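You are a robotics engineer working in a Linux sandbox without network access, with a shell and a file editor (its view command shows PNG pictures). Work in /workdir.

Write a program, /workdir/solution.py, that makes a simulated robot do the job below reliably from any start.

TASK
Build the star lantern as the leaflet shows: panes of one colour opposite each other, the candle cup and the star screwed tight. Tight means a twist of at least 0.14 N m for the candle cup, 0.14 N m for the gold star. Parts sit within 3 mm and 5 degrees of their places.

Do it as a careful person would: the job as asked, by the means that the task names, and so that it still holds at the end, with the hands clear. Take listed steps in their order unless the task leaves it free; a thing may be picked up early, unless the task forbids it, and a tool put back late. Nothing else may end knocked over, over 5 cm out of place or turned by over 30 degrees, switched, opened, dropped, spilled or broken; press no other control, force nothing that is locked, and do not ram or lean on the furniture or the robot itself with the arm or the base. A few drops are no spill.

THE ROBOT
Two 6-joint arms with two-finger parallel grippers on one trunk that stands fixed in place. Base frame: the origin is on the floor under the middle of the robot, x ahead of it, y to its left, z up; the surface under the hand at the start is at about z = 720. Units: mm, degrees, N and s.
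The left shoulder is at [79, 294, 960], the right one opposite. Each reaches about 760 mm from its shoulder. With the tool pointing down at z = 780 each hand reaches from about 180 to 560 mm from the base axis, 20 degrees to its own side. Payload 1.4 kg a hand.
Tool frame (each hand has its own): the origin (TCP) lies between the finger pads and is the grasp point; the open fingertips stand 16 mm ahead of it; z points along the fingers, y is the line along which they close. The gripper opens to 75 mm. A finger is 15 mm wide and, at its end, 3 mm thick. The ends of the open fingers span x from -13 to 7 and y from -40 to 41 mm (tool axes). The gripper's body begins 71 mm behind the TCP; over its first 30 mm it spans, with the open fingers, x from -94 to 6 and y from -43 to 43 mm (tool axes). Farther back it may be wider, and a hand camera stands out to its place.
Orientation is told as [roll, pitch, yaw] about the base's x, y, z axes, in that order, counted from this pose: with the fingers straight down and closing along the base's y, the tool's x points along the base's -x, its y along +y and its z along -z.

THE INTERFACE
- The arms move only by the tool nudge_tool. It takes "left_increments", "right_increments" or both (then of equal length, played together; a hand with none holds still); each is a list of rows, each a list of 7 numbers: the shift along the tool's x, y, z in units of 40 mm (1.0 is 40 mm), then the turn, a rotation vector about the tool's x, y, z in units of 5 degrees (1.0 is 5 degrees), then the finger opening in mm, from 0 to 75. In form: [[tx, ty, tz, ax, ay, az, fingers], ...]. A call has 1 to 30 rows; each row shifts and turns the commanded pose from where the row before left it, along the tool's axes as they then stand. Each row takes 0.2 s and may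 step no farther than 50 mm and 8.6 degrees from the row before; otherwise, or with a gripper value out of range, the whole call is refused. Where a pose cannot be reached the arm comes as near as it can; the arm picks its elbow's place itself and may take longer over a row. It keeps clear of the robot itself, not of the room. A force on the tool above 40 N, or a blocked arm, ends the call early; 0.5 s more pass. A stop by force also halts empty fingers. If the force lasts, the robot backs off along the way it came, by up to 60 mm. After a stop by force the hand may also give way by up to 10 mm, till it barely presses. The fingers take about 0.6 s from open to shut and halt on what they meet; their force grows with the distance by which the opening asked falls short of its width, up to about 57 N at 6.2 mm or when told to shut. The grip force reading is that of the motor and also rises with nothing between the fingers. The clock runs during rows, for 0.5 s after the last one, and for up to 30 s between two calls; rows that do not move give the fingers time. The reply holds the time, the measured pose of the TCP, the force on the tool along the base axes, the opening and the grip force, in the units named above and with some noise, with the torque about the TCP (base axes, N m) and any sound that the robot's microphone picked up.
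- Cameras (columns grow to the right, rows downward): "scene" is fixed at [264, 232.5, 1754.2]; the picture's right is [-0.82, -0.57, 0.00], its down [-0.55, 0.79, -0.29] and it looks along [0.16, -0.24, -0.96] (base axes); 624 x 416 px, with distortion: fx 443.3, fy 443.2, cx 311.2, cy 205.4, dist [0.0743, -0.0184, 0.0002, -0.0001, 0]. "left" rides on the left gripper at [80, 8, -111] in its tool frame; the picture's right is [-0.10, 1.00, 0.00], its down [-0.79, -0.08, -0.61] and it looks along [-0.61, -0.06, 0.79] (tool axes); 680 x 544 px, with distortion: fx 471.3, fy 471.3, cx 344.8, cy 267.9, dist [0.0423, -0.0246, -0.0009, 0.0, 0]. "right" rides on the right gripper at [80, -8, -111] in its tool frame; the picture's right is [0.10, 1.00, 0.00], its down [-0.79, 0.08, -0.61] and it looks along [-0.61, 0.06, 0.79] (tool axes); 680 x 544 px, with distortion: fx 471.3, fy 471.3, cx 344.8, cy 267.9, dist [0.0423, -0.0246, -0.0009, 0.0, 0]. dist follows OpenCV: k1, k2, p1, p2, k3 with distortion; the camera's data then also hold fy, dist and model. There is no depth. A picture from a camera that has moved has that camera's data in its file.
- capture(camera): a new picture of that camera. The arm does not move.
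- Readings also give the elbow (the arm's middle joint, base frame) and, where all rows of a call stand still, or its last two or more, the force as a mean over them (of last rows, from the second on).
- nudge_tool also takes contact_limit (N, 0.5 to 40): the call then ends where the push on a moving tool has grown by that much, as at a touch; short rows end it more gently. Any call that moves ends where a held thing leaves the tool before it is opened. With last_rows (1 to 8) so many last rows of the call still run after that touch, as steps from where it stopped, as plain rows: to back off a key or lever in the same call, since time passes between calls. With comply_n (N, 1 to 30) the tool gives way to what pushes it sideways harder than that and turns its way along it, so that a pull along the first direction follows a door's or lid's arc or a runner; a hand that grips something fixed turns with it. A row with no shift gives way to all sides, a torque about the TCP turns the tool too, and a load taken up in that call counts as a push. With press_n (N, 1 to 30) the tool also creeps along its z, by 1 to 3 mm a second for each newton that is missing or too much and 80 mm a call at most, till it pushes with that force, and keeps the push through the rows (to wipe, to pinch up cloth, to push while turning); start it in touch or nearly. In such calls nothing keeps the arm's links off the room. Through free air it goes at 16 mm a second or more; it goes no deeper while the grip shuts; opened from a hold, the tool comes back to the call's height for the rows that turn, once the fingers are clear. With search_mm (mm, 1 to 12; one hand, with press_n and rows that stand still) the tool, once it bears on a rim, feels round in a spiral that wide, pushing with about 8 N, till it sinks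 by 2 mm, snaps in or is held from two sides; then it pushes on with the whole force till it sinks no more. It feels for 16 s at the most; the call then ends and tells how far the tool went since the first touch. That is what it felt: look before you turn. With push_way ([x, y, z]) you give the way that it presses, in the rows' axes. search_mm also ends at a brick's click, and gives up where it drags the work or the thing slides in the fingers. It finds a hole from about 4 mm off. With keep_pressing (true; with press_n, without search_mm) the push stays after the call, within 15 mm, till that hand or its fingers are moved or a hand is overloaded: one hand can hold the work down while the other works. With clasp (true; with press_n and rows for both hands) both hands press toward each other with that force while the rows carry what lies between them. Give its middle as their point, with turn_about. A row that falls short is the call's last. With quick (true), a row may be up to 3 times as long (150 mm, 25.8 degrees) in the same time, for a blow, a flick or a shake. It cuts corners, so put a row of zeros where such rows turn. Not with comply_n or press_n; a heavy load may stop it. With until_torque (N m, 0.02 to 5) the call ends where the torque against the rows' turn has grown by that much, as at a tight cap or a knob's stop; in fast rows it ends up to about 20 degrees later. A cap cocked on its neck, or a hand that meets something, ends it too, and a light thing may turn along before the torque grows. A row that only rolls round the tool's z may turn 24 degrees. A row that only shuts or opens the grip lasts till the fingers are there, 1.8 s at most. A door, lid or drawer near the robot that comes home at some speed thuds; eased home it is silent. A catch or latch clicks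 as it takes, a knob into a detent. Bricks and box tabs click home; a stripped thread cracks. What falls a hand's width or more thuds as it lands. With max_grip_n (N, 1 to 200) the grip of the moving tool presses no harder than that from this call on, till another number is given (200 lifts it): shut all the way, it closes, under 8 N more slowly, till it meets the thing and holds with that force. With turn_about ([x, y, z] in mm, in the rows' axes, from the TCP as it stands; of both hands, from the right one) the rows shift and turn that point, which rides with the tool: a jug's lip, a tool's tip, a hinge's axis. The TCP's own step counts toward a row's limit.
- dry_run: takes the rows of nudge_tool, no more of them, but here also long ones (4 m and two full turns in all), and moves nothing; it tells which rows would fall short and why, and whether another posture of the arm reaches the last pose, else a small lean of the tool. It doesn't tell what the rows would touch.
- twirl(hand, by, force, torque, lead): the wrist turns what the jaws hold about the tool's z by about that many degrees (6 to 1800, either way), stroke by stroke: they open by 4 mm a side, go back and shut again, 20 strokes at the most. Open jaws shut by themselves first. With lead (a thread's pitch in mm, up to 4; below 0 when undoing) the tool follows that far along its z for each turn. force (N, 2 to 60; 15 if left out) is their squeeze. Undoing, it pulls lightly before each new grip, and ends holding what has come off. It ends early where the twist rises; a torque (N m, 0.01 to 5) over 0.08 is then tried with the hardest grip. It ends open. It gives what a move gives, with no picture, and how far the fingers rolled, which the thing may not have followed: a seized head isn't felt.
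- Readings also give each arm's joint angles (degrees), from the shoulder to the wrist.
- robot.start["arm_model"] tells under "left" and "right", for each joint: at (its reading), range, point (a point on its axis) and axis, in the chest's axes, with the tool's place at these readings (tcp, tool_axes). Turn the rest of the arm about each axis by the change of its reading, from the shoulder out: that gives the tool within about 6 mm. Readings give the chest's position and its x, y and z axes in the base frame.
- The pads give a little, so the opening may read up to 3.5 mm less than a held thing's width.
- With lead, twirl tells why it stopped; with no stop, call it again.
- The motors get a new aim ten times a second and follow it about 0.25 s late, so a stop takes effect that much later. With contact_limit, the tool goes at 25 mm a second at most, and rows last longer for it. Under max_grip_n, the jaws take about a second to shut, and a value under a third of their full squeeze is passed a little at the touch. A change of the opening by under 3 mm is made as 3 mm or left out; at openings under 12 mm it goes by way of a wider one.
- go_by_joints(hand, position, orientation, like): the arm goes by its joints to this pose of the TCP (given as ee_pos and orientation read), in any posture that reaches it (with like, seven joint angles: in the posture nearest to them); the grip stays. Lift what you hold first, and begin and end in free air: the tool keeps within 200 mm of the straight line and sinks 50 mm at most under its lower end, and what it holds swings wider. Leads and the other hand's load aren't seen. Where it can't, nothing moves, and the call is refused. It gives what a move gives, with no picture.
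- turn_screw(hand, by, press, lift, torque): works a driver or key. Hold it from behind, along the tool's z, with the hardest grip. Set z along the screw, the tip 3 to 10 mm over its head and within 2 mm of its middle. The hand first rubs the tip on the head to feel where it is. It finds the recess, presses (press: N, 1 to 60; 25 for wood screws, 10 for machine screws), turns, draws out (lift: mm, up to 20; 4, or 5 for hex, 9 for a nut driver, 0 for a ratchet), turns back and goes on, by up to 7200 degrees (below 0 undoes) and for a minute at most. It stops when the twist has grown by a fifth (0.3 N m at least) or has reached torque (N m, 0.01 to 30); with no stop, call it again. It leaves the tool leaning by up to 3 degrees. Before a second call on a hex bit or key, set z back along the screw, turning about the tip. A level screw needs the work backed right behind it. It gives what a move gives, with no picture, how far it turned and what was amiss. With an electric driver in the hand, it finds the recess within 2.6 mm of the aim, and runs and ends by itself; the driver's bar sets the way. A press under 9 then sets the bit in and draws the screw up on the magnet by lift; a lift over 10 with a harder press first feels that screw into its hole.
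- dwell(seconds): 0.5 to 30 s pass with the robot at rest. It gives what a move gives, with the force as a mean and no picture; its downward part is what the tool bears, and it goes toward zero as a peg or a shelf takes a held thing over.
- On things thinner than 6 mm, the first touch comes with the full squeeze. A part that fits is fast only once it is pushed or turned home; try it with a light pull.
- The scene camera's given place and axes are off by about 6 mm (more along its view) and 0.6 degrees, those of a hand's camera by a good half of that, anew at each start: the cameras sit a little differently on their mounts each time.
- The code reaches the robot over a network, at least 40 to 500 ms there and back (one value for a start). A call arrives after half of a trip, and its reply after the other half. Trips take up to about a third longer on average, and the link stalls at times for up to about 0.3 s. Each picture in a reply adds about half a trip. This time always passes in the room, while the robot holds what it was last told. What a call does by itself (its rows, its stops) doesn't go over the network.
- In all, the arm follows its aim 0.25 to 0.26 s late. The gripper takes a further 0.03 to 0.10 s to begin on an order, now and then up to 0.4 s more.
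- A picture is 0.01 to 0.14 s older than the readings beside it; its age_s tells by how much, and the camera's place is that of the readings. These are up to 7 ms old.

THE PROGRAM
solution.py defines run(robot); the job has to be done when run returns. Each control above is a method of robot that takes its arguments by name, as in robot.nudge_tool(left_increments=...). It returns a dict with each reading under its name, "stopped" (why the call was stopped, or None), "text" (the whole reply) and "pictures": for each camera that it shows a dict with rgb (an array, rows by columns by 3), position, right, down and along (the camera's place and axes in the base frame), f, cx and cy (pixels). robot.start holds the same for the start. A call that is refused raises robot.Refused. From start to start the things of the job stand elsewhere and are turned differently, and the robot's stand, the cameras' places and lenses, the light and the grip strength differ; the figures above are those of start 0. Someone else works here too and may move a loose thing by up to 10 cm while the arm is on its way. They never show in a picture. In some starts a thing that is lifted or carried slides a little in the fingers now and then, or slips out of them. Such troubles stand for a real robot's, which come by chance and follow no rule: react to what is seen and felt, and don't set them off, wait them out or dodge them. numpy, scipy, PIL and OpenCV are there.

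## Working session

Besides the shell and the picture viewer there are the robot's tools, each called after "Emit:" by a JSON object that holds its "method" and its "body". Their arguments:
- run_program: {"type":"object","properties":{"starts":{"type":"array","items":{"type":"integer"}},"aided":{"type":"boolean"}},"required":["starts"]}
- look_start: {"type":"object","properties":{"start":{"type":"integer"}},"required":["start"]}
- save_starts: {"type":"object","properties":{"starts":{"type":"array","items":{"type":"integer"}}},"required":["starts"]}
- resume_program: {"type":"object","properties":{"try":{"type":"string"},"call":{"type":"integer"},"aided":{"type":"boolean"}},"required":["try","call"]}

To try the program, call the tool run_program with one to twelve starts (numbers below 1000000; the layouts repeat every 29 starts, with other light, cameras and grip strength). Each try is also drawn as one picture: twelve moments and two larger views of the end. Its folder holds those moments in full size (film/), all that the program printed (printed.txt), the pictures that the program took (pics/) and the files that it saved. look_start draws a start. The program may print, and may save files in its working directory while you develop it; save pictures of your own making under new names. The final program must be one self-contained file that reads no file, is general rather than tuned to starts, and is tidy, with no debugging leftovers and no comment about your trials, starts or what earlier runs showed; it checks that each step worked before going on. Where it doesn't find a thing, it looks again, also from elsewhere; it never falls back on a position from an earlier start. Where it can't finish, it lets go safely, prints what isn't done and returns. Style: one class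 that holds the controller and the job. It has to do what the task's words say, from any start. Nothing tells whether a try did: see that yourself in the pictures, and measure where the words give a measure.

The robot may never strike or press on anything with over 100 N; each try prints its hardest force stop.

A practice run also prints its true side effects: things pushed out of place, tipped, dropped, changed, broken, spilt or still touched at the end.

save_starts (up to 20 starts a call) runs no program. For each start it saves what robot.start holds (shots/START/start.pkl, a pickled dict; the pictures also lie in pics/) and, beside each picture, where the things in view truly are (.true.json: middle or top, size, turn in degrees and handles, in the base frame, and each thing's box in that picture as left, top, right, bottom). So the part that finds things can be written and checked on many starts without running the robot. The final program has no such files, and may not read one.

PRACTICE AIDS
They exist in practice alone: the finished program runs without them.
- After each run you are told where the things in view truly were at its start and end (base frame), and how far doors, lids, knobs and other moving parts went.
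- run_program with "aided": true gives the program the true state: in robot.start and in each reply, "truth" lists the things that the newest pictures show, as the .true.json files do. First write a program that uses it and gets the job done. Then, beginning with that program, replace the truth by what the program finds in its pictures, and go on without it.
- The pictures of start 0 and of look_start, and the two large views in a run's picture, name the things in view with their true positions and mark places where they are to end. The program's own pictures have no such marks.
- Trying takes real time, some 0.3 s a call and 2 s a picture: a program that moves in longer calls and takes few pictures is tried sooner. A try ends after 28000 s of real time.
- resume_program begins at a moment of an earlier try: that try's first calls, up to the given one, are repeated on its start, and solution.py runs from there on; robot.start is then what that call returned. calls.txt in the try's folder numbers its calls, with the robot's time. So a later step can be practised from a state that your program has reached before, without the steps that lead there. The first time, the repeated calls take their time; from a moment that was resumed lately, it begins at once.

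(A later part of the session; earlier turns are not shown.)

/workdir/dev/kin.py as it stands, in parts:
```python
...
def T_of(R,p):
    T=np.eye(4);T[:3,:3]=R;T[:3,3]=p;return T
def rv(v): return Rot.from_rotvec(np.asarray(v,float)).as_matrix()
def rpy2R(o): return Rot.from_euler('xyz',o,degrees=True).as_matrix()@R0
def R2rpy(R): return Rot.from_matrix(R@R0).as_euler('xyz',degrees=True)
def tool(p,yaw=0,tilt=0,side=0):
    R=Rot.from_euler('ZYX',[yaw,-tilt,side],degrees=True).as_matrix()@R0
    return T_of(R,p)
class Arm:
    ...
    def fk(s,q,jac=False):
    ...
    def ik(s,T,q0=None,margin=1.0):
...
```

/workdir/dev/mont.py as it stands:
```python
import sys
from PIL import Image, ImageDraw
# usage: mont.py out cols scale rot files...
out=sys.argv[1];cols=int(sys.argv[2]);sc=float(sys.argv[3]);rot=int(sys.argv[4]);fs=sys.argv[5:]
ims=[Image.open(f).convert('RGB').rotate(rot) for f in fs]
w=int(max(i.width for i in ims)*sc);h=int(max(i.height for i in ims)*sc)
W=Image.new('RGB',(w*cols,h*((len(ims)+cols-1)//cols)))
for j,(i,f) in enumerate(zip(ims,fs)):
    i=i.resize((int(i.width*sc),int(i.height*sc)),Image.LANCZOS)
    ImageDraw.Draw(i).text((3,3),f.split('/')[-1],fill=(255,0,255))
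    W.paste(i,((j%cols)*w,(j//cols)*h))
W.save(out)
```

View /workdir/tmp/m.png

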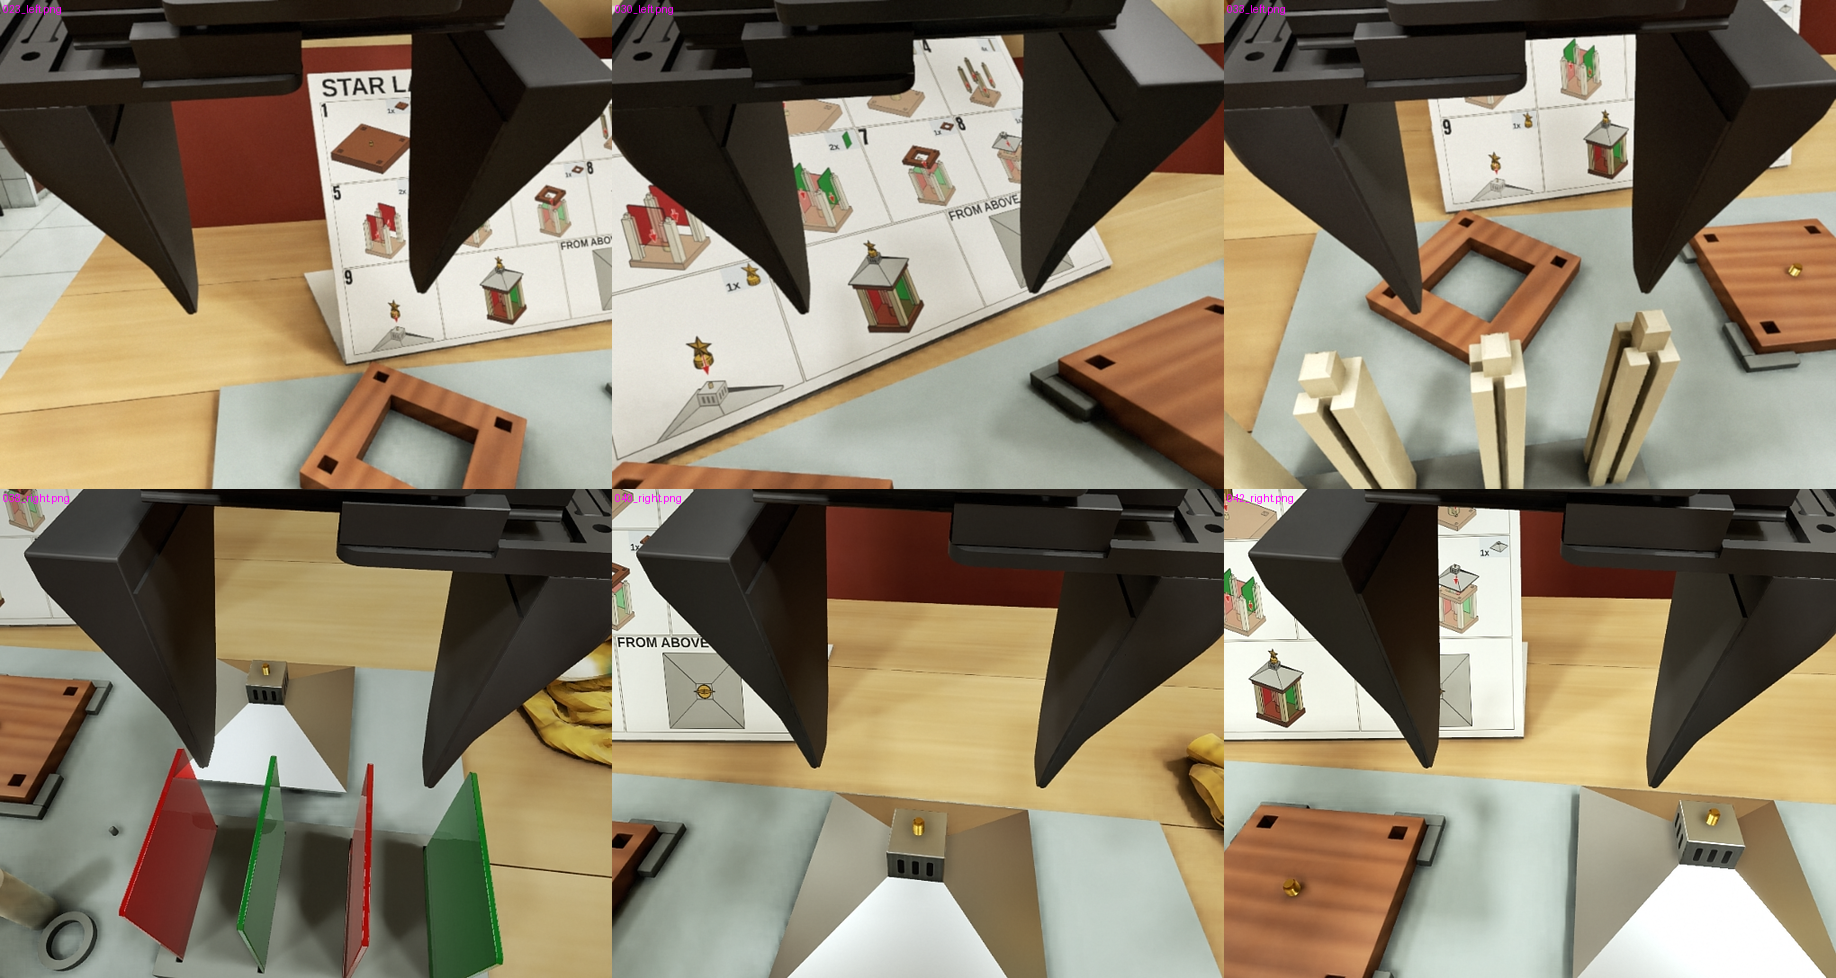

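```bash
cd /workdir/dev && cat > lib0.py <<'EOF'
np.set_printoptions(precision=2,suppress=True,linewidth=200)
import pickle
def pose(r,h): return T_of(rpy2R(r[h+'_orientation']),r[h+'_ee_pos'])
def row(P,Q,g):
    D=np.linalg.inv(P)@Q
    return [*map(float,D[:3,3]/40),*map(float,Rot.from_matrix(D[:3,:3]).as_rotvec(degrees=True)/5),float(g)]
def rows_to(T0,T1,g,step=30,ang=6):
    w=Rot.from_matrix(T1[:3,:3]@T0[:3,:3].T).as_rotvec(); d=T1[:3,3]-T0[:3,3]
    n=int(max(1,np.ceil(np.linalg.norm(d)/step),np.ceil(np.degrees(np.linalg.norm(w))/ang)))
    rows=[];P=T0
    for i in range(1,n+1):
        Q=T_of(rv(w*i/n)@T0[:3,:3],T0[:3,3]+d*i/n)
        rows.append(row(P,Q,g));P=Q
    return rows
def err(P,T): return np.r_[P[:3,3]-T[:3,3],Rot.from_matrix(P[:3,:3]@T[:3,:3].T).as_rotvec(degrees=True)]
class X:
    def __init__(s,robot):
        s.r=robot;s.cmd={h:pose(robot.start,h) for h in('left','right')};s.arm={h:Arm(robot.start,h) for h in s.cmd}
        s.g={'left':75,'right':75};s.log=[];s.last=robot.start
    def q(s,h): return np.array(s.last[h+'_joint angles'])[[0,1,3,4,5,6]]
    def send(s,h,rows,**k):
        while rows:
            s.last=s.r.nudge_tool(**{h+'_increments':rows[:30]},**k); rows=rows[30:]
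        return s.last
    def show(s,h,tag=''):
        r=s.last;print(tag,h,'cmd',s.cmd[h][:3,3],'err',err(pose(r,h),s.cmd[h]),r['stopped'],r['time'],r[h+'_wrist_force'],r[h+'_gripper_width'],r[h+'_grip_force'])
    def goj(s,h,T,still=2):
        A=s.arm[h];q0,e0=A.ik(s.cmd[h],s.q(h));q1,e=A.ik(T,q0)
        if e>0.1: print('UNREACHABLE',T[:3,3],e,q1);return False
        n=int(np.ceil(max(np.abs(q1-q0).max()/4,np.linalg.norm(T[:3,3]-s.cmd[h][:3,3])/25,1)))
        P=s.cmd[h];rows=[]
        for i in range(1,n+1):
            Q=A.fk(q0+(q1-q0)*i/n) if i<n else T
            rows+=rows_to(P,Q,s.g[h],45,8);P=Q
        s.send(h,rows+[[0,0,0,0,0,0,s.g[h]]]*still);s.cmd[h]=T;s.show(h);return True
    def gol(s,h,T,still=2,step=20,ang=5,**k):
        s.send(h,rows_to(s.cmd[h],T,s.g[h],step,ang)+[[0,0,0,0,0,0,s.g[h]]]*still,**k);s.cmd[h]=T;s.show(h)
    def pic(s,c):
        r=s.r.capture(camera=c);s.last=r
        s.log.append({k:v for k,v in r.items() if k!='text'});return r
    def save(s): pickle.dump(s.log,open('log.pkl','wb'))
EOF
cat > ex2.py <<'EOF'
def run(robot):
    x=X(robot)
    h='left'
    def v(h,p,yaw,tilt,side=0):
        if x.goj(h,tool(p,yaw,tilt,side)): x.pic(h)
    v(h,[420,170,960],0,0)
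    v(h,[480,90,940],-30,15)
    v(h,[540,20,830],-30,25)
    # small steps
    for d in ([1,0,0],[0,1,0],[0,0,1],[-1,0,0],[0,-1,0],[0,0,-1]):
        for i in range(8):
            T=x.cmd[h].copy();T[:3,3]+=d;x.gol(h,T,still=0)
    x.last=robot.dwell(seconds=3);x.show(h,'dwell')
    print(robot.dry_run(left_increments=[[0,0,1,0,0,0,75],[0,0,5,0,0,0,75]])['text'])
    v(h,[540,20,800],-30,25)
    v(h,[545,60,800],-70,30)
    v(h,[560,10,800],0,40)
    v(h,[580,-10,780],-30,40)
    v(h,[520,80,900],-30,20)
    v(h,[520,200,960],-20,25)
    v(h,[590,276,830],0,20)
    v(h,[590,276,800],-38,30)
    v(h,[520,200,960],-20,25)
    v(h,[430,240,930],0,0)
    v(h,[430,220,915],-70,20)
    v(h,[430,380,915],70,20)
    v(h,[430,300,930],0,10)
    v(h,[400,300,930],0,40)
    v(h,[370,240,830],0,40)
    v(h,[370,240,930],0,20)
    v(h,[350,450,960],0,0)
    h='right'
    v(h,[440,-300,930],0,0)
    v(h,[440,-250,910],70,15)
    v(h,[440,-300,930],0,0)
    v(h,[590,-240,900],0,15)
    v(h,[600,-240,850],30,30)
    v(h,[560,-150,900],40,25)
    v(h,[440,-100,900],20,0)
    v(h,[400,-70,850],0,0)
    v(h,[340,-70,830],0,-10)
    v(h,[350,-60,830],70,10)
    v(h,[400,-60,830],30,35)
    v(h,[440,-100,930],20,10)
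    v(h,[350,-450,960],0,0)
    x.pic('scene');x.save()
EOF
cat kin.py lib0.py ex2.py > ../solution.py
```

```text
(no output)
```

Emit:
{"method": "run_program", "body": {"starts": [0], "aided": true}}

```text
start 0: the program crashed; ended at 3 s after 2 calls; force stops 0; side effects: none; picture: runs/004_start0/film.png
truly, at the start (base frame, mm): short candle middle [415.0, -103.0, 765.0], turned -8.0 degrees; grooved post middle [430.0, 210.0, 807.0], turned -90.0 degrees; grooved post middle [430.0, 270.0, 807.0], turned -90.0 degrees; grooved post middle [430.0, 330.0, 807.0], turned -90.0 degrees; grooved post middle [430.0, 390.0, 807.0], turned -90.0 degrees; red pane middle [440.0, -217.0, 793.0], turned 0.0 degrees; green pane middle [440.0, -269.0, 793.0], turned 0.0 degrees; red pane middle [440.0, -321.0, 793.0], turned 0.0 degrees; green pane middle [440.0, -373.0, 793.0], turned 0.0 degrees; top frame middle [588.0, 276.0, 738.0], turned -38.0 degrees; tin roof middle [600.0, -240.0, 768.0], turned -90.0 degrees; candle cup middle [415.0, -41.0, 744.0], turned -148.0 degrees; gold star middle [357.0, -75.0, 737.0], turned 36.0 degrees; lantern board middle [515.0, 10.0, 734.0], turned -90.0 degrees; lantern base middle [560.0, 10.0, 742.0], turned -90.0 degrees; yellow t-shirt middle [685.0, -532.0, 758.0], its own corners (two of the hem, then the upper outer ends) [[687.0, -605.0, 721.0], [677.0, -544.0, 721.0], [771.0, -477.0, 721.0], [605.0, -586.0, 721.0]], the middle of its top edge [687.0, -452.0, 732.0], 18% lying open
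truly, at the end (base frame, mm): short candle middle [415.0, -103.0, 765.0], turned -8.0 degrees; grooved post middle [430.0, 210.0, 807.0], turned -90.0 degrees; grooved post middle [430.0, 270.0, 807.0], turned -90.0 degrees; grooved post middle [430.0, 330.0, 807.0], turned -90.0 degrees; grooved post middle [430.0, 390.0, 807.0], turned -90.0 degrees; red pane middle [440.0, -217.0, 793.0], turned 0.0 degrees; green pane middle [440.0, -269.0, 793.0], turned 0.0 degrees; red pane middle [440.0, -321.0, 793.0], turned 0.0 degrees; green pane middle [440.0, -373.0, 793.0], turned 0.0 degrees; top frame middle [588.0, 276.0, 738.0], turned -38.0 degrees; tin roof middle [600.0, -240.0, 768.0], turned -90.0 degrees; candle cup middle [415.0, -41.0, 744.0], turned -148.0 degrees; gold star middle [357.0, -75.0, 737.0], turned 36.0 degrees; lantern base middle [560.0, 10.0, 742.0], turned -90.0 degrees; lantern board middle [515.0, 10.0, 734.0], turned -90.0 degrees; yellow t-shirt middle [685.0, -532.0, 758.0], its own corners (two of the hem, then the upper outer ends) [[687.0, -605.0, 721.0], [677.0, -544.0, 721.0], [771.0, -477.0, 721.0], [605.0, -586.0, 721.0]], the middle of its top edge [687.0, -452.0, 732.0], 18% lying open
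 left cmd [420. 170. 960.] err [-2.8 -3.1  3.  -0.3 -0.7 -0.3] None 2.7 [-10.0, 2.1, -3.8] 75.1 0.1
Traceback (most recent call last):
  File "solution.py", line 87, in run
    v(h,[480,90,940],-30,15)
    ~^^^^^^^^^^^^^^^^^^^^^^^
  File "solution.py", line 85, in v
    if x.goj(h,tool(p,yaw,tilt,side)): x.pic(h)
       ~~~~~^^^^^^^^^^^^^^^^^^^^^^^^^
  File "solution.py", line 67, in goj
    A=s.arm[h];q0,e0=A.ik(s.cmd[h],s.q(h));q1,e=A.ik(T,q0)
                                   ~~~^^^
  File "solution.py", line 59, in q
    def q(s,h): return np.array(s.last[h+'_joint angles'])[[0,1,3,4,5,6]]
                                ~~~~~~^^^^^^^^^^^^^^^^^^^
KeyError: 'left_joint angles'
```

```bash
cd /workdir/dev && python3 - <<'EOF'
s=open('lib0.py').read()
s=s.replace("r=s.r.capture(camera=c);s.last=r\n        s.log.append({k:v for k,v in r.items() if k!='text'});return r","r=s.r.capture(camera=c)\n        d={k:v for k,v in s.last.items() if k!='text'};d.update(r);d['cam']=c;d['cmd']=dict(s.cmd);s.log.append(d);return r")
open('lib0.py','w').write(s)
EOF
cat kin.py lib0.py ex2.py > ../solution.py
```

```text
(no output)
```

Emit:
{"method": "run_program", "body": {"starts": [0], "aided": true}}

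```text
start 0: the program ran to its end; ended at 171 s after 116 calls; force stops 0; side effects: none; picture: runs/005_start0/film.png
truly, at the start (base frame, mm): short candle middle [415.0, -103.0, 765.0], turned -8.0 degrees; grooved post middle [430.0, 210.0, 807.0], turned -90.0 degrees; grooved post middle [430.0, 270.0, 807.0], turned -90.0 degrees; grooved post middle [430.0, 330.0, 807.0], turned -90.0 degrees; grooved post middle [430.0, 390.0, 807.0], turned -90.0 degrees; red pane middle [440.0, -217.0, 793.0], turned 0.0 degrees; green pane middle [440.0, -269.0, 793.0], turned 0.0 degrees; red pane middle [440.0, -321.0, 793.0], turned 0.0 degrees; green pane middle [440.0, -373.0, 793.0], turned 0.0 degrees; top frame middle [588.0, 276.0, 738.0], turned -38.0 degrees; tin roof middle [600.0, -240.0, 768.0], turned -90.0 degrees; candle cup middle [415.0, -41.0, 744.0], turned -148.0 degrees; gold star middle [357.0, -75.0, 737.0], turned 36.0 degrees; lantern board middle [515.0, 10.0, 734.0], turned -90.0 degrees; lantern base middle [560.0, 10.0, 742.0], turned -90.0 degrees; yellow t-shirt middle [685.0, -532.0, 758.0], its own corners (two of the hem, then the upper outer ends) [[687.0, -605.0, 721.0], [677.0, -544.0, 721.0], [771.0, -477.0, 721.0], [605.0, -586.0, 721.0]], the middle of its top edge [687.0, -452.0, 732.0], 18% lying open
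truly, at the end (base frame, mm): short candle middle [415.0, -103.0, 765.0], turned -8.0 degrees; grooved post middle [430.0, 210.0, 807.0], turned -90.0 degrees; grooved post middle [430.0, 270.0, 807.0], turned -90.0 degrees; grooved post middle [430.0, 330.0, 807.0], turned -90.0 degrees; grooved post middle [430.0, 390.0, 807.0], turned -90.0 degrees; red pane middle [440.0, -217.0, 793.0], turned 0.0 degrees; green pane middle [440.0, -269.0, 793.0], turned 0.0 degrees; red pane middle [440.0, -321.0, 793.0], turned 0.0 degrees; green pane middle [440.0, -373.0, 793.0], turned 0.0 degrees; top frame middle [588.0, 276.0, 738.0], turned -38.0 degrees; tin roof middle [600.0, -240.0, 768.0], turned -90.0 degrees; candle cup middle [415.0, -41.0, 744.0], turned -148.0 degrees; gold star middle [357.0, -75.0, 737.0], turned 36.0 degrees; yellow t-shirt middle [685.0, -532.0, 758.0], its own corners (two of the hem, then the upper outer ends) [[687.0, -605.0, 721.0], [677.0, -544.0, 721.0], [771.0, -477.0, 721.0], [605.0, -586.0, 721.0]], the middle of its top edge [687.0, -452.0, 732.0], 18% lying open
.0, 0.5, 0.5] 75.1 0.0
 left cmd [590. 276. 800.] err [ -6.2   -2.   -17.5    0.42   2.57   0.42] None 86.4 [11.4, -0.3, -2.4] 75.1 0.0
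 left cmd [520. 200. 960.] err [ -0.3    3.9  -15.1   -0.06   1.41  -0.75] None 89.6 [-1.4, 1.1, -3.5] 75.1 0.1
 left cmd [430. 240. 930.] err [ 6.   -4.6   7.   -1.02 -2.39 -1.22] None 92.4 [1.8, -1.9, 1.6] 75.1 0.0
 left cmd [430. 220. 915.] err [-0.9   5.7  -6.2   1.15  1.75  1.47] None 97.3 [7.4, 0.0, 1.4] 75.1 0.0
 left cmd [430. 380. 915.] err [-1.5  -4.9  -6.9  -0.87  1.64 -1.17] None 105.7 [2.5, -0.3, -0.4] 75.1 0.0
 left cmd [430. 300. 930.] err [-1.6   4.1   1.8   0.5  -0.69  1.39] None 110.3 [-9.2, 0.9, -2.7] 75.1 0.0
 left cmd [400. 300. 930.] err [ 0.    3.4  -2.    0.06  1.3   1.26] None 114.1 [5.0, 0.0, 1.6] 75.1 0.0
 left cmd [370. 240. 830.] err [ 1.9   1.6   5.3  -0.15 -0.1  -0.63] None 117.1 [0.4, 1.4, 4.3] 75.1 0.0
 left cmd [370. 240. 930.] err [-0.9   0.1   0.    0.56 -0.9  -0.59] None 121.4 [-6.0, 0.3, -2.9] 75.1 0.1
 left cmd [350. 450. 960.] err [-1.3  -2.2   1.    1.   -0.59  0.61] None 124.8 [-6.7, -3.5, -2.5] 75.1 0.0
 right cmd [ 440. -300.  930.] err [-0.6  -1.1   3.8   0.21 -1.    0.6 ] None 128.5 [-10.0, -0.5, -2.7] 75.1 0.0
 right cmd [ 440. -250.  910.] err [-0.6  -4.4  -7.6  -0.86  1.68 -1.58] None 133.3 [9.1, -0.5, 1.6] 75.1 0.0
 right cmd [ 440. -300.  930.] err [ 0.1   5.1   3.7   0.51 -0.99  1.6 ] None 138.1 [-9.6, 1.4, -2.1] 75.1 0.1
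UNREACHABLE [ 590. -240.  900.] 10.514453724079715 [ 6.46 71.45  9.94 83.27 91.67  6.24]
 right cmd [ 600. -240.  850.] err [-7.4  -5.1   7.9  -0.34  0.61 -1.7 ] None 141.8 [-10.4, -1.1, 0.2] 75.1 0.0
 right cmd [ 560. -150.  900.] err [-1.5   0.8  -8.8   0.78  0.77 -0.59] None 144.4 [-2.7, -1.3, -2.4] 75.1 0.0
 right cmd [ 440. -100.  900.] err [ 0.5  -1.8   5.1   0.88 -0.63  0.8 ] None 147.6 [-10.9, -5.8, -2.6] 75.1 0.1
 right cmd [400. -70. 850.] err [-1.3  -2.6  -9.4  -0.61  2.    0.31] None 150.4 [9.3, 5.0, 0.4] 75.1 0.1
 right cmd [340. -70. 830.] err [ 2.   -6.2  -8.3  -1.48  1.3   0.48] None 152.6 [8.0, 3.7, -2.1] 75.1 0.1
 right cmd [350. -60. 830.] err [ 1.1  -4.7  -8.3  -1.53  1.32 -1.49] None 157.3 [7.4, 4.0, -1.4] 75.1 0.0
 right cmd [400. -60. 830.] err [-4.4   1.8  -8.6  -1.19  1.5   1.53] None 160.9 [5.0, 4.5, -1.9] 75.1 0.0
 right cmd [ 440. -100.  930.] err [-0.7   0.5   4.6  -0.25 -1.27  1.37] None 165.7 [-10.2, -4.9, -2.4] 75.1 0.1
 right cmd [ 350. -450.  960.] err [ 7.6 -1.7 -6.  -0.7  0.2 -0.6] None 170.3 [8.1, -3.1, 1.5] 75.1 0.0
```

```bash
cd /workdir; d=$(ls -d runs/*|tail -1); cut -c1-150 $d/printed.txt | sed 's/  */ /g' | head -120; ls $d
```

```text
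 left cmd [420. 170. 960.] err [-2.8 -3.1 3. -0.3 -0.7 -0.3] None 2.7 [-10.0, 2.1, -3.8] 75.1 0.1
 left cmd [480. 90. 940.] err [-4.4 5.9 5. 0.63 0.33 1.3 ] None 5.5 [-10.4, 5.4, -3.5] 75.1 0.0
 left cmd [540. 20. 830.] err [-2.3 5.9 5.3 0.41 0.34 -0.42] None 8.4 [-3.8, 2.3, 0.5] 75.1 0.1
 left cmd [541. 20. 830.] err [-3.1 5.6 5.3 0.41 0.34 -0.42] None 9.8 [-7.6, 5.6, 0.2] 75.1 0.1
 left cmd [542. 20. 830.] err [-2.6 4.5 7.5 0.21 -0. -0.42] None 10.7 [-11.7, 6.4, -1.2] 75.1 0.0
 left cmd [543. 20. 830.] err [-2.2 3.8 9.1 0.06 -0.26 -0.42] None 11.7 [-12.4, 7.2, -1.3] 75.1 0.0
 left cmd [544. 20. 830.] err [-0.5 2.3 8.6 -0.1 -0.52 -0.41] None 12.8 [-12.3, 8.0, -0.3] 75.1 0.0
 left cmd [545. 20. 830.] err [ 0.3 1.1 8.9 -0.25 -0.78 -0.41] None 13.7 [-12.3, 6.9, -0.6] 75.1 0.2
 left cmd [546. 20. 830.] err [ 1.2 0. 9.6 -0.45 -1.13 -0.41] None 14.8 [-12.4, 7.9, -1.1] 75.1 0.0
 left cmd [547. 20. 830.] err [ 2.4 -1.2 9.5 -0.6 -1.39 -0.41] None 15.7 [-12.6, 7.2, -0.2] 75.1 0.0
 left cmd [548. 20. 830.] err [ 1.4 -0.8 9.5 -0.55 -1.3 -0.41] None 16.7 [-12.3, 7.5, -0.4] 75.1 0.1
 left cmd [548. 21. 830.] err [ 1.7 -1.6 9.9 -0.55 -1.3 -0.41] None 17.7 [-11.7, 7.5, -1.4] 75.1 0.2
 left cmd [548. 22. 830.] err [ 1.8 -2.5 9.9 -0.55 -1.3 -0.31] None 18.6 [-12.0, 7.1, -0.5] 75.1 0.1
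 left cmd [548. 23. 830.] err [ 2.4 -2.4 9.8 -0.55 -1.3 -0.31] None 19.6 [-10.2, 6.1, 0.4] 75.1 0.0
 left cmd [548. 24. 830.] err [ 2.7 -2.9 9.9 -0.55 -1.3 -0.21] None 20.6 [-5.7, 2.4, -0.2] 75.1 0.0
 left cmd [548. 25. 830.] err [ 2.8 -3.6 9.9 -0.55 -1.3 -0.21] None 21.6 [-1.8, 0.4, 1.8] 75.1 0.1
 left cmd [548. 26. 830.] err [ 2.9 -4.4 9.8 -0.55 -1.3 -0.21] None 22.5 [-0.1, -1.7, 1.5] 75.1 0.1
 left cmd [548. 27. 830.] err [ 2.6 -5.3 9.9 -0.55 -1.3 -0.21] None 23.5 [1.0, -0.5, 1.9] 75.1 0.0
 left cmd [548. 28. 830.] err [ 1.6 -5.4 8. -0.4 -1.04 -0.21] None 24.5 [3.9, -2.6, 1.8] 75.1 0.0
 left cmd [548. 28. 831.] err [ 1.6 -5.3 6.9 -0.4 -1.04 -0.11] None 25.5 [0.0, -0.6, 0.3] 75.1 0.0
 left cmd [548. 28. 832.] err [ 1.6 -5.2 5.8 -0.4 -1.04 -0.11] None 26.5 [-0.6, 0.1, 0.4] 75.1 0.2
 left cmd [548. 28. 833.] err [ 1.6 -5.1 4.8 -0.4 -1.04 -0.11] None 27.4 [-1.6, -0.3, -0.2] 75.1 0.1
 left cmd [548. 28. 834.] err [ 1.7 -5. 3.8 -0.4 -1.04 -0.11] None 28.4 [-1.1, -0.6, 0.1] 75.1 0.1
 left cmd [548. 28. 835.] err [ 1.7 -4.9 2.8 -0.4 -1.04 -0.11] None 29.4 [-3.4, -0.2, -0.8] 75.1 0.0
 left cmd [548. 28. 836.] err [ 1.6 -4.5 1.8 -0.3 -0.87 -0.11] None 30.3 [-2.3, 2.5, 0.0] 75.1 0.0
 left cmd [548. 28. 837.] err [ 1.5 -4.3 0.8 -0.3 -0.87 -0.11] None 31.3 [-4.5, 1.6, 0.0] 75.1 0.0
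 left cmd [548. 28. 838.] err [ 1.6 -4.2 -0.1 -0.3 -0.87 -0.11] None 32.2 [-1.6, -0.4, 0.0] 75.1 0.1
 left cmd [547. 28. 838.] err [ 2.6 -4.2 -0.1 -0.3 -0.87 -0.11] None 33.3 [1.2, -1.7, 1.0] 75.1 0.0
 left cmd [546. 28. 838.] err [ 2.9 -3.9 -0.8 -0.24 -0.78 -0.11] None 34.2 [6.7, -3.6, 1.3] 75.1 0.1
 left cmd [545. 28. 838.] err [ 1. -2.4 -4.6 0.16 -0.09 -0.12] None 35.2 [7.9, -5.5, 1.7] 75.1 0.1
 left cmd [544. 28. 838.] err [ 1. -2. -5.4 0.21 -0. -0.12] None 36.2 [8.4, -5.1, 0.2] 75.1 0.0
 left cmd [543. 28. 838.] err [ 1.8 -2.1 -5.5 0.26 0.08 -0.12] None 37.1 [9.9, -5.8, 0.9] 75.1 0.0
 left cmd [542. 28. 838.] err [ -1.6 0.1 -11.2 0.76 0.95 -0.12] None 38.2 [10.2, -4.8, -0.1] 75.1 0.0
 left cmd [541. 28. 838.] err [ -1.5 0.5 -12.3 0.86 1.12 -0.12] None 39.1 [10.4, -6.3, -0.3] 75.1 0.0
 left cmd [540. 28. 838.] err [ -4.9 2.7 -17.6 1.28 2.03 -0.16] None 40.1 [11.6, -6.6, -0.8] 75.1 0.1
 left cmd [540. 27. 838.] err [ -4.9 3.7 -17.5 1.28 2.03 -0.16] None 41.1 [12.4, -8.3, -1.7] 75.1 0.2
 left cmd [540. 26. 838.] err [ -5.2 4.1 -17.4 1.28 2.03 -0.26] None 42.1 [6.9, -2.6, -1.5] 75.1 0.1
 left cmd [540. 25. 838.] err [ -5.4 4.7 -17.2 1.37 1.98 -0.32] None 43.0 [6.1, -2.4, -1.4] 75.1 0.0
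 left cmd [540. 24. 838.] err [ -5.5 5.4 -17.2 1.37 1.98 -0.32] None 44.0 [2.4, -1.2, -1.3] 75.1 0.0
 left cmd [540. 23. 838.] err [ -5.6 6.1 -17. 1.32 1.9 -0.32] None 45.0 [4.3, -1.1, -1.3] 75.1 0.1
 left cmd [540. 22. 838.] err [ -5.6 7. -16.9 1.32 1.9 -0.32] None 45.9 [-1.2, 0.8, -2.2] 75.1 0.0
 left cmd [540. 21. 838.] err [ -4.6 7.1 -15.5 1.16 1.64 -0.32] None 46.9 [-3.5, 2.6, -3.0] 75.1 0.0
 left cmd [540. 20. 838.] err [ -3.4 7. -14.1 1.06 1.46 -0.32] None 47.9 [-4.3, 2.9, -2.6] 75.1 0.1
 left cmd [540. 20. 837.] err [ -3.3 6.5 -12.5 1.01 1.38 -0.42] None 48.9 [-3.7, 2.1, -2.3] 75.1 0.0
 left cmd [540. 20. 836.] err [ -3.3 6.3 -11.3 0.96 1.29 -0.42] None 49.8 [-3.4, 3.1, -2.6] 75.1 0.0
 left cmd [540. 20. 835.] err [ -3.2 6.2 -10.2 0.96 1.29 -0.42] None 50.8 [0.6, 0.4, -0.4] 75.1 0.1
 left cmd [540. 20. 834.] err [-3.2 6.1 -9.1 0.96 1.29 -0.42] None 51.8 [-0.7, 1.2, -1.0] 75.1 0.1
 left cmd [540. 20. 833.] err [-3.2 6. -8.1 0.96 1.29 -0.42] None 52.7 [-0.9, 1.0, -0.9] 75.1 0.0
 left cmd [540. 20. 832.] err [-3.1 5.9 -7. 0.96 1.29 -0.42] None 53.7 [-0.9, 1.5, -0.8] 75.1 0.1
 left cmd [540. 20. 831.] err [-3.1 5.8 -5.9 0.91 1.2 -0.42] None 54.7 [0.2, 0.5, -0.7] 75.1 0.1
 left cmd [540. 20. 830.] err [-3.1 5.7 -4.9 0.91 1.2 -0.42] None 55.7 [1.4, 0.8, 0.1] 75.1 0.0
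dwell left cmd [540. 20. 830.] err [-3.1 5.4 -4.7 0.91 1.2 -0.42] None 59.5 [0.9, 0.8, -0.7] 75.1 0.1
left hand would fall short: row 2 (row 2: the arm is stretched; short by 139.0 mm and 0.0 degrees; no clear posture reaches the last pose from here)
 left cmd [540. 20. 800.] err [ 4.2 1.1 16. -0.35 -0.95 -0.51] None 61.3 [2.3, -1.2, 3.1] 75.1 0.1
 left cmd [545. 60. 800.] err [ -1.4 -1.2 -11.2 0.94 0.91 0.81] None 65.1 [7.8, -3.4, -1.3] 75.1 0.0
 left cmd [560. 10. 800.] err [ -4.2 5.3 -19. 1.28 2.28 -0.8 ] None 70.3 [10.7, -6.0, -2.3] 75.1 0.0
 left cmd [580. -10. 780.] err [-5.3 -1.2 8.1 0.17 0.14 0.56] None 73.3 [-7.1, 3.0, 1.8] 75.1 0.1
 left cmd [520. 80. 900.] err [ -1.9 -1.4 -20.8 1.11 1.56 0.57] None 77.0 [2.4, -3.3, -1.9] 75.1 0.0
 left cmd [520. 200. 960.] err [-1.3 -1.4 -8.4 0.78 1.63 0.68] None 79.8 [8.9, -2.7, 3.1] 75.1 0.0
 left cmd [590. 276. 830.] err [-7.5 -4. 3.4 0.01 0.9 -1.2 ] None 82.7 [-12.0, 0.5, 0.5] 75.1 0.0
 left cmd [590. 276. 800.] err [ -6.2 -2. -17.5 0.42 2.57 0.42] None 86.4 [11.4, -0.3, -2.4] 75.1 0.0
 left cmd [520. 200. 960.] err [ -0.3 3.9 -15.1 -0.06 1.41 -0.75] None 89.6 [-1.4, 1.1, -3.5] 75.1 0.1
 left cmd [430. 240. 930.] err [ 6. -4.6 7. -1.02 -2.39 -1.22] None 92.4 [1.8, -1.9, 1.6] 75.1 0.0
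 left cmd [430. 220. 915.] err [-0.9 5.7 -6.2 1.15 1.75 1.47] None 97.3 [7.4, 0.0, 1.4] 75.1 0.0
 left cmd [430. 380. 915.] err [-1.5 -4.9 -6.9 -0.87 1.64 -1.17] None 105.7 [2.5, -0.3, -0.4] 75.1 0.0
 left cmd [430. 300. 930.] err [-1.6 4.1 1.8 0.5 -0.69 1.39] None 110.3 [-9.2, 0.9, -2.7] 75.1 0.0
 left cmd [400. 300. 930.] err [ 0. 3.4 -2. 0.06 1.3 1.26] None 114.1 [5.0, 0.0, 1.6] 75.1 0.0
 left cmd [370. 240. 830.] err [ 1.9 1.6 5.3 -0.15 -0.1 -0.63] None 117.1 [0.4, 1.4, 4.3] 75.1 0.0
 left cmd [370. 240. 930.] err [-0.9 0.1 0. 0.56 -0.9 -0.59] None 121.4 [-6.0, 0.3, -2.9] 75.1 0.1
 left cmd [350. 450. 960.] err [-1.3 -2.2 1. 1. -0.59 0.61] None 124.8 [-6.7, -3.5, -2.5] 75.1 0.0
 right cmd [ 440. -300. 930.] err [-0.6 -1.1 3.8 0.21 -1. 0.6 ] None 128.5 [-10.0, -0.5, -2.7] 75.1 0.0
 right cmd [ 440. -250. 910.] err [-0.6 -4.4 -7.6 -0.86 1.68 -1.58] None 133.3 [9.1, -0.5, 1.6] 75.1 0.0
 right cmd [ 440. -300. 930.] err [ 0.1 5.1 3.7 0.51 -0.99 1.6 ] None 138.1 [-9.6, 1.4, -2.1] 75.1 0.1
UNREACHABLE [ 590. -240. 900.] 10.514453724079715 [ 6.46 71.45 9.94 83.27 91.67 6.24]
 right cmd [ 600. -240. 850.] err [-7.4 -5.1 7.9 -0.34 0.61 -1.7 ] None 141.8 [-10.4, -1.1, 0.2] 75.1 0.0
 right cmd [ 560. -150. 900.] err [-1.5 0.8 -8.8 0.78 0.77 -0.59] None 144.4 [-2.7, -1.3, -2.4] 75.1 0.0
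 right cmd [ 440. -100. 900.] err [ 0.5 -1.8 5.1 0.88 -0.63 0.8 ] None 147.6 [-10.9, -5.8, -2.6] 75.1 0.1
 right cmd [400. -70. 850.] err [-1.3 -2.6 -9.4 -0.61 2. 0.31] None 150.4 [9.3, 5.0, 0.4] 75.1 0.1
 right cmd [340. -70. 830.] err [ 2. -6.2 -8.3 -1.48 1.3 0.48] None 152.6 [8.0, 3.7, -2.1] 75.1 0.1
 right cmd [350. -60. 830.] err [ 1.1 -4.7 -8.3 -1.53 1.32 -1.49] None 157.3 [7.4, 4.0, -1.4] 75.1 0.0
 right cmd [400. -60. 830.] err [-4.4 1.8 -8.6 -1.19 1.5 1.53] None 160.9 [5.0, 4.5, -1.9] 75.1 0.0
 right cmd [ 440. -100. 930.] err [-0.7 0.5 4.6 -0.25 -1.27 1.37] None 165.7 [-10.2, -4.9, -2.4] 75.1 0.1
 right cmd [ 350. -450. 960.] err [ 7.6 -1.7 -6. -0.7 0.2 -0.6] None 170.3 [8.1, -3.1, 1.5] 75.1 0.0
calls.txt
film
film.png
log.pkl
pics
printed.txt
solution.py
```

```bash
cd /workdir/dev; cat > chk1.py <<'EOF'
exec(open('kin.py').read());exec(open('lib0.py').read())
st=pickle.load(open('../shots/0/start.pkl','rb'))
log=pickle.load(open('../runs/005_start0/log.pkl','rb'))
A={h:Arm(st,h) for h in('left','right')}
print([k for k in log[0] if k not in st])
for i,d in enumerate(log[:-1]):
    h=d['cam'];q=np.array(d[h+'_joint angles'])[[0,1,3,4,5,6]]
    P=pose(d,h);qm,_=A[h].ik(P,q);qc,_=A[h].ik(d['cmd'][h],q)
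    print(i,h[0],'fk err',np.round(err(A[h].fk(q),P),1),'q',q,'qm-qc',np.round(qm-qc,2))
for s in (0,1,9):
    st=pickle.load(open(f'../shots/{s}/start.pkl','rb'))
    for h in ('left','right'):
        a=Arm(st,h);q=np.array([0,0,90,90,90,0.]);print(s,h,a.fk(q)[:3,3],R2rpy(a.fk(q)[:3,:3]))
        c=st['pictures'][h];C=T_of(np.array([c['right'],c['down'],c['along']]).T,c['position']);D=np.linalg.inv(pose(st,h))@C;print('   ',D[:3,3],D[:3,2]*100,c['f'],c['cx'],c['cy'],c['dist']*100)
EOF
python3 chk1.py | sed 's/  */ /g'; cd ../runs/005_start0/pics; ls *.png | tr '\n' ' '
```

```text
['left_mean force', 'right_mean force', "left joints allow a turn about the tool's z of", 'truth', 'taken', 'cam', 'cmd']
0 l fk err [-0.3 -0.3 -0. -0. -0. 0. ] q [18.4 34.2 63.8 81.2 89.9 18.1] qm-qc [ 0.52 -1.27 1.23 -0.72 -0.07 0.22]
1 l fk err [-0.3 0.2 0.3 0. 0. 0. ] q [26.3 41.6 55. 69. 89.8 -2.4] qm-qc [-0.26 -1.14 0.77 0.94 0.67 0.91]
2 l fk err [-0.5 -0.2 -0.2 -0. 0.1 0. ] q [29.9 56.9 54.2 44.5 89.9 -0.5] qm-qc [-0.4 -1.22 0.97 0.75 -0.17 -0.82]
3 l fk err [-0.2 -0.1 -0.2 0. -0. 0.1] q [30. 58.5 56. 39.5 90. -0.5] qm-qc [-0.31 -1.3 -0.96 1.26 -0.19 -0.82]
4 l fk err [-0.3 0.3 -0.1 0. 0.1 0.1] q [ 23.2 58.3 62.5 38.7 69.4 -42. ] qm-qc [ 0.4 1.71 -0.93 0.07 0.91 1.01]
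5 l fk err [-0.2 0.2 -0.3 0.1 0.1 -0.1] q [ 33.8 58.1 68.5 21. 110.3 26.5] qm-qc [-0.38 2.09 -0.49 0.68 -0.83 -0.92]
6 l fk err [ 0.1 0.1 0.2 0. -0. -0.1] q [31.4 59.4 66.1 14.7 91.3 1.4] qm-qc [ 0.51 -1.69 1.25 0.65 0.74 0.77]
7 l fk err [-0.2 0.1 0. 0.1 0.1 0. ] q [25.8 50.6 54.6 56.8 89.1 -3.5] qm-qc [ 0.37 2.28 0.35 -0.77 0.61 0.78]
8 l fk err [-0.1 0.6 -0.2 0.1 0. 0. ] q [12.1 33. 68.9 55.1 87.4 -6.7] qm-qc [ 0.42 1.57 -0.93 1.08 0.83 0.83]
9 l fk err [-0.4 0.1 0.1 -0. -0. -0. ] q [ 3.1 55. 57.1 48.8 90.6 1.8] qm-qc [ 0.44 -1.31 1.54 0.66 -0.29 -0.7 ]
10 l fk err [ 0. -0.3 0. -0. -0. -0.1] q [ 0. 54.3 71.7 32. 72.6 -33.9] qm-qc [ 0.4 2.3 -0.78 0.87 0.73 0.62]
11 l fk err [-0.1 -0.1 0.3 0. -0.1 0. ] q [11.1 32.5 71.2 52.9 85.7 -8.6] qm-qc [-0.67 1.16 1.31 -1.02 -0.89 -1.15]
12 l fk err [-0.2 -0. 0.4 -0. 0. 0. ] q [ 8.6 32.6 71.9 73. 89.3 7.4] qm-qc [ 0.35 -1.03 -0.33 -1.14 -0.68 -0.85]
13 l fk err [ 0.1 0.1 -0.3 0. 0. 0.1] q [ 9.7 21.4 94.4 55.5 73.8 -57.3] qm-qc [-0.44 1.47 -0.75 0.94 0.99 0.92]
14 l fk err [-0. 0.4 0.4 -0. -0. 0.1] q [ -9.8 21.2 94.7 55.3 106.5 57.6] qm-qc [ 0.42 1.3 -0.33 0.61 -0.69 -0.67]
15 l fk err [-0.3 -0.1 0.1 0. 0.1 -0.1] q [-0.4 21.5 89. 58.9 90.7 0.8] qm-qc [-0.44 -1.06 1.07 -0.7 0.66 0.84]
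16 l fk err [ 0.2 0.3 0.8 0. -0.1 -0. ] q [ -0.4 -7.8 129.6 19.4 90.6 0.6] qm-qc [-0.35 1.07 -1.07 1.3 0.63 0.66]
17 l fk err [ 0.4 -0.2 0.4 -0. -0.1 -0. ] q [ 13.5 -0.5 148.5 -7.5 98.1 10. ] qm-qc [-0.73 -0.94 -0.65 1.31 -0.96 -0.99]
18 l fk err [-0.1 0.1 0.2 0. 0. -0.1] q [ 11.9 1.1 114.9 43.6 94.5 10.3] qm-qc [ 0.4 -0.88 1.05 -0.97 0.62 -0.43]
19 l fk err [-0.2 -0.1 0.1 -0. 0. 0. ] q [-23.7 19.5 85.9 73.7 90.7 -23.1] qm-qc [ 0.48 -1.35 1.52 -1.11 0.68 1.08]
20 r fk err [-0.2 0.1 0.2 0.1 -0. 0. ] q [-0.2 33.8 71. 74.2 89.7 -0.8] qm-qc [-0.17 -1.27 0.99 -0.72 -0.21 -0.77]
21 r fk err [ 0. 0.2 0.4 -0. -0.1 0.1] q [ 7.1 25.3 90. 59.1 77.5 -60.6] qm-qc [-0.36 1.66 -0.67 0.52 0.77 1.17]
22 r fk err [-0.2 -0.1 0.2 0.1 -0. 0. ] q [ 0.6 34. 70.7 74.3 89.4 -1. ] qm-qc [ 0.65 -1.07 0.71 -0.62 -0.52 -0.95]
23 r fk err [-0.5 0.1 -0.3 -0. 0.1 0. ] q [ 4. 47.5 67.3 38.2 78.4 -21.5] qm-qc [-0.29 -2.07 1.71 0.75 0.91 1.14]
24 r fk err [ 0.1 -0.2 0.1 0. -0. -0.1] q [ 15.1 47.3 58.8 51.3 79.1 -21.8] qm-qc [-0.16 0.28 1.46 -1.34 -0.71 0.78]
25 r fk err [-0.2 -0. 0.1 -0. 0. -0.1] q [26.7 48.2 53.3 77.6 89.5 6. ] qm-qc [-0.33 -1.41 1.22 -0.77 -0.5 -1.13]
26 r fk err [-0. 0.4 0.6 0. -0. 0.1] q [30.6 46. 72.4 63.6 89.5 30.2] qm-qc [-0.36 2.2 -1.27 1.1 -0.49 -0.68]
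27 r fk err [-0.3 0.1 0. -0. -0.1 0. ] q [32.6 44.6 82.3 63.4 85.3 31.8] qm-qc [-0.58 2.28 -1.49 1.19 0.7 -0.96]
28 r fk err [-0.6 0.1 0.2 -0. -0. 0. ] q [ 40.2 32.2 99.3 41.7 85.6 -28. ] qm-qc [-0.55 2.09 -1.19 1.02 0.43 0.89]
29 r fk err [ 0.3 0.3 0.6 0.1 -0.1 0. ] q [ 36.5 22.7 119.4 4.8 92.9 4. ] qm-qc [ 0.44 1.6 -0.84 1.11 -0.55 -0.95]
30 r fk err [-0.4 0.1 -0.1 -0.1 0. -0. ] q [28. 35.7 67.1 66.3 92. 6.4] qm-qc [ 0.46 -1.26 1.01 -0.78 0.64 -1.05]
31 r fk err [-0.1 -0. -0.2 0.1 0.1 0.1] q [-23.7 22.7 83.3 74. 90.7 -23.2] qm-qc [ 0.5 1.76 -1.04 -0.81 0.72 1.09]
0 left [ 280.93 300.03 1043.86] [-0. 0. 0.]
 [ 80.58 7.21 -110.41] [-60.83 -5.85 79.15] 471.3 344.8 267.9 [ 4.23 -2.46 -0.09 0. 0. ]
0 right [ 280.88 -299.95 1043.89] [-0. -0. 0.01]
 [ 80.87 -8.16 -109.97] [-60.75 6.03 79.2 ] 471.3 344.8 267.9 [ 4.23 -2.46 -0.09 0. 0. ]
1 left [ 281.08 300.04 1043.41] [ 0. 0. -0.]
 [ 80.43 7.53 -110.16] [-60.88 -6.1 79.09] 471.3 344.8 267.9 [ 4.23 -2.46 -0.09 0. 0. ]
1 right [ 281.06 -300.03 1043.42] [0. 0.01 0. ]
 [ 80.71 -8.73 -110.01] [-60.88 5.83 79.13] 471.3 344.8 267.9 [ 4.23 -2.46 -0.09 0. 0. ]
9 left [ 281.29 299.97 1043.65] [-0. 0.01 -0. ]
 [ 80.34 7.71 -110.58] [-60.98 -5.91 79.03] 471.3 344.8 267.9 [ 4.23 -2.46 -0.09 0. 0. ]
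9 right [ 281.27 -299.99 1043.7 ] [-0. 0. -0.]
 [ 80.85 -8.9 -109.64] [-60.97 6.06 79.03] 471.3 344.8 267.9 [ 4.23 -2.46 -0.09 0. 0. ]
000_left.png 000_right.png 000_scene.png 002_left.png 005_left.png 007_left.png 068_left.png 071_left.png 074_left.png 076_left.png 079_left.png 081_left.png 084_left.png 086_left.png 089_left.png 091_left.png 094_left.png 098_left.png 101_left.png 103_left.png 106_left.png 108_left.png 111_left.png 113_right.png 116_right.png 118_right.png 121_right.png 123_right.png 125_right.png 128_right.png 130_right.png 132_right.png 135_right.png 137_right.png 140_right.png 141_scene.png 
```

```bash
cd /workdir/runs/005_start0/pics; python3 ../../../dev/mont.py /workdir/tmp/m.png 3 0.9 180 005_left.png 007_left.png 071_left.png 084_left.png 091_left.png 094_left.png 098_left.png 106_left.png 116_right.png;  python3 ../../../dev/mont.py /workdir/tmp/m2.png 3 0.9 180 121_right.png 125_right.png 128_right.png 130_right.png 132_right.png 135_right.png
```

```text
(no output)
```

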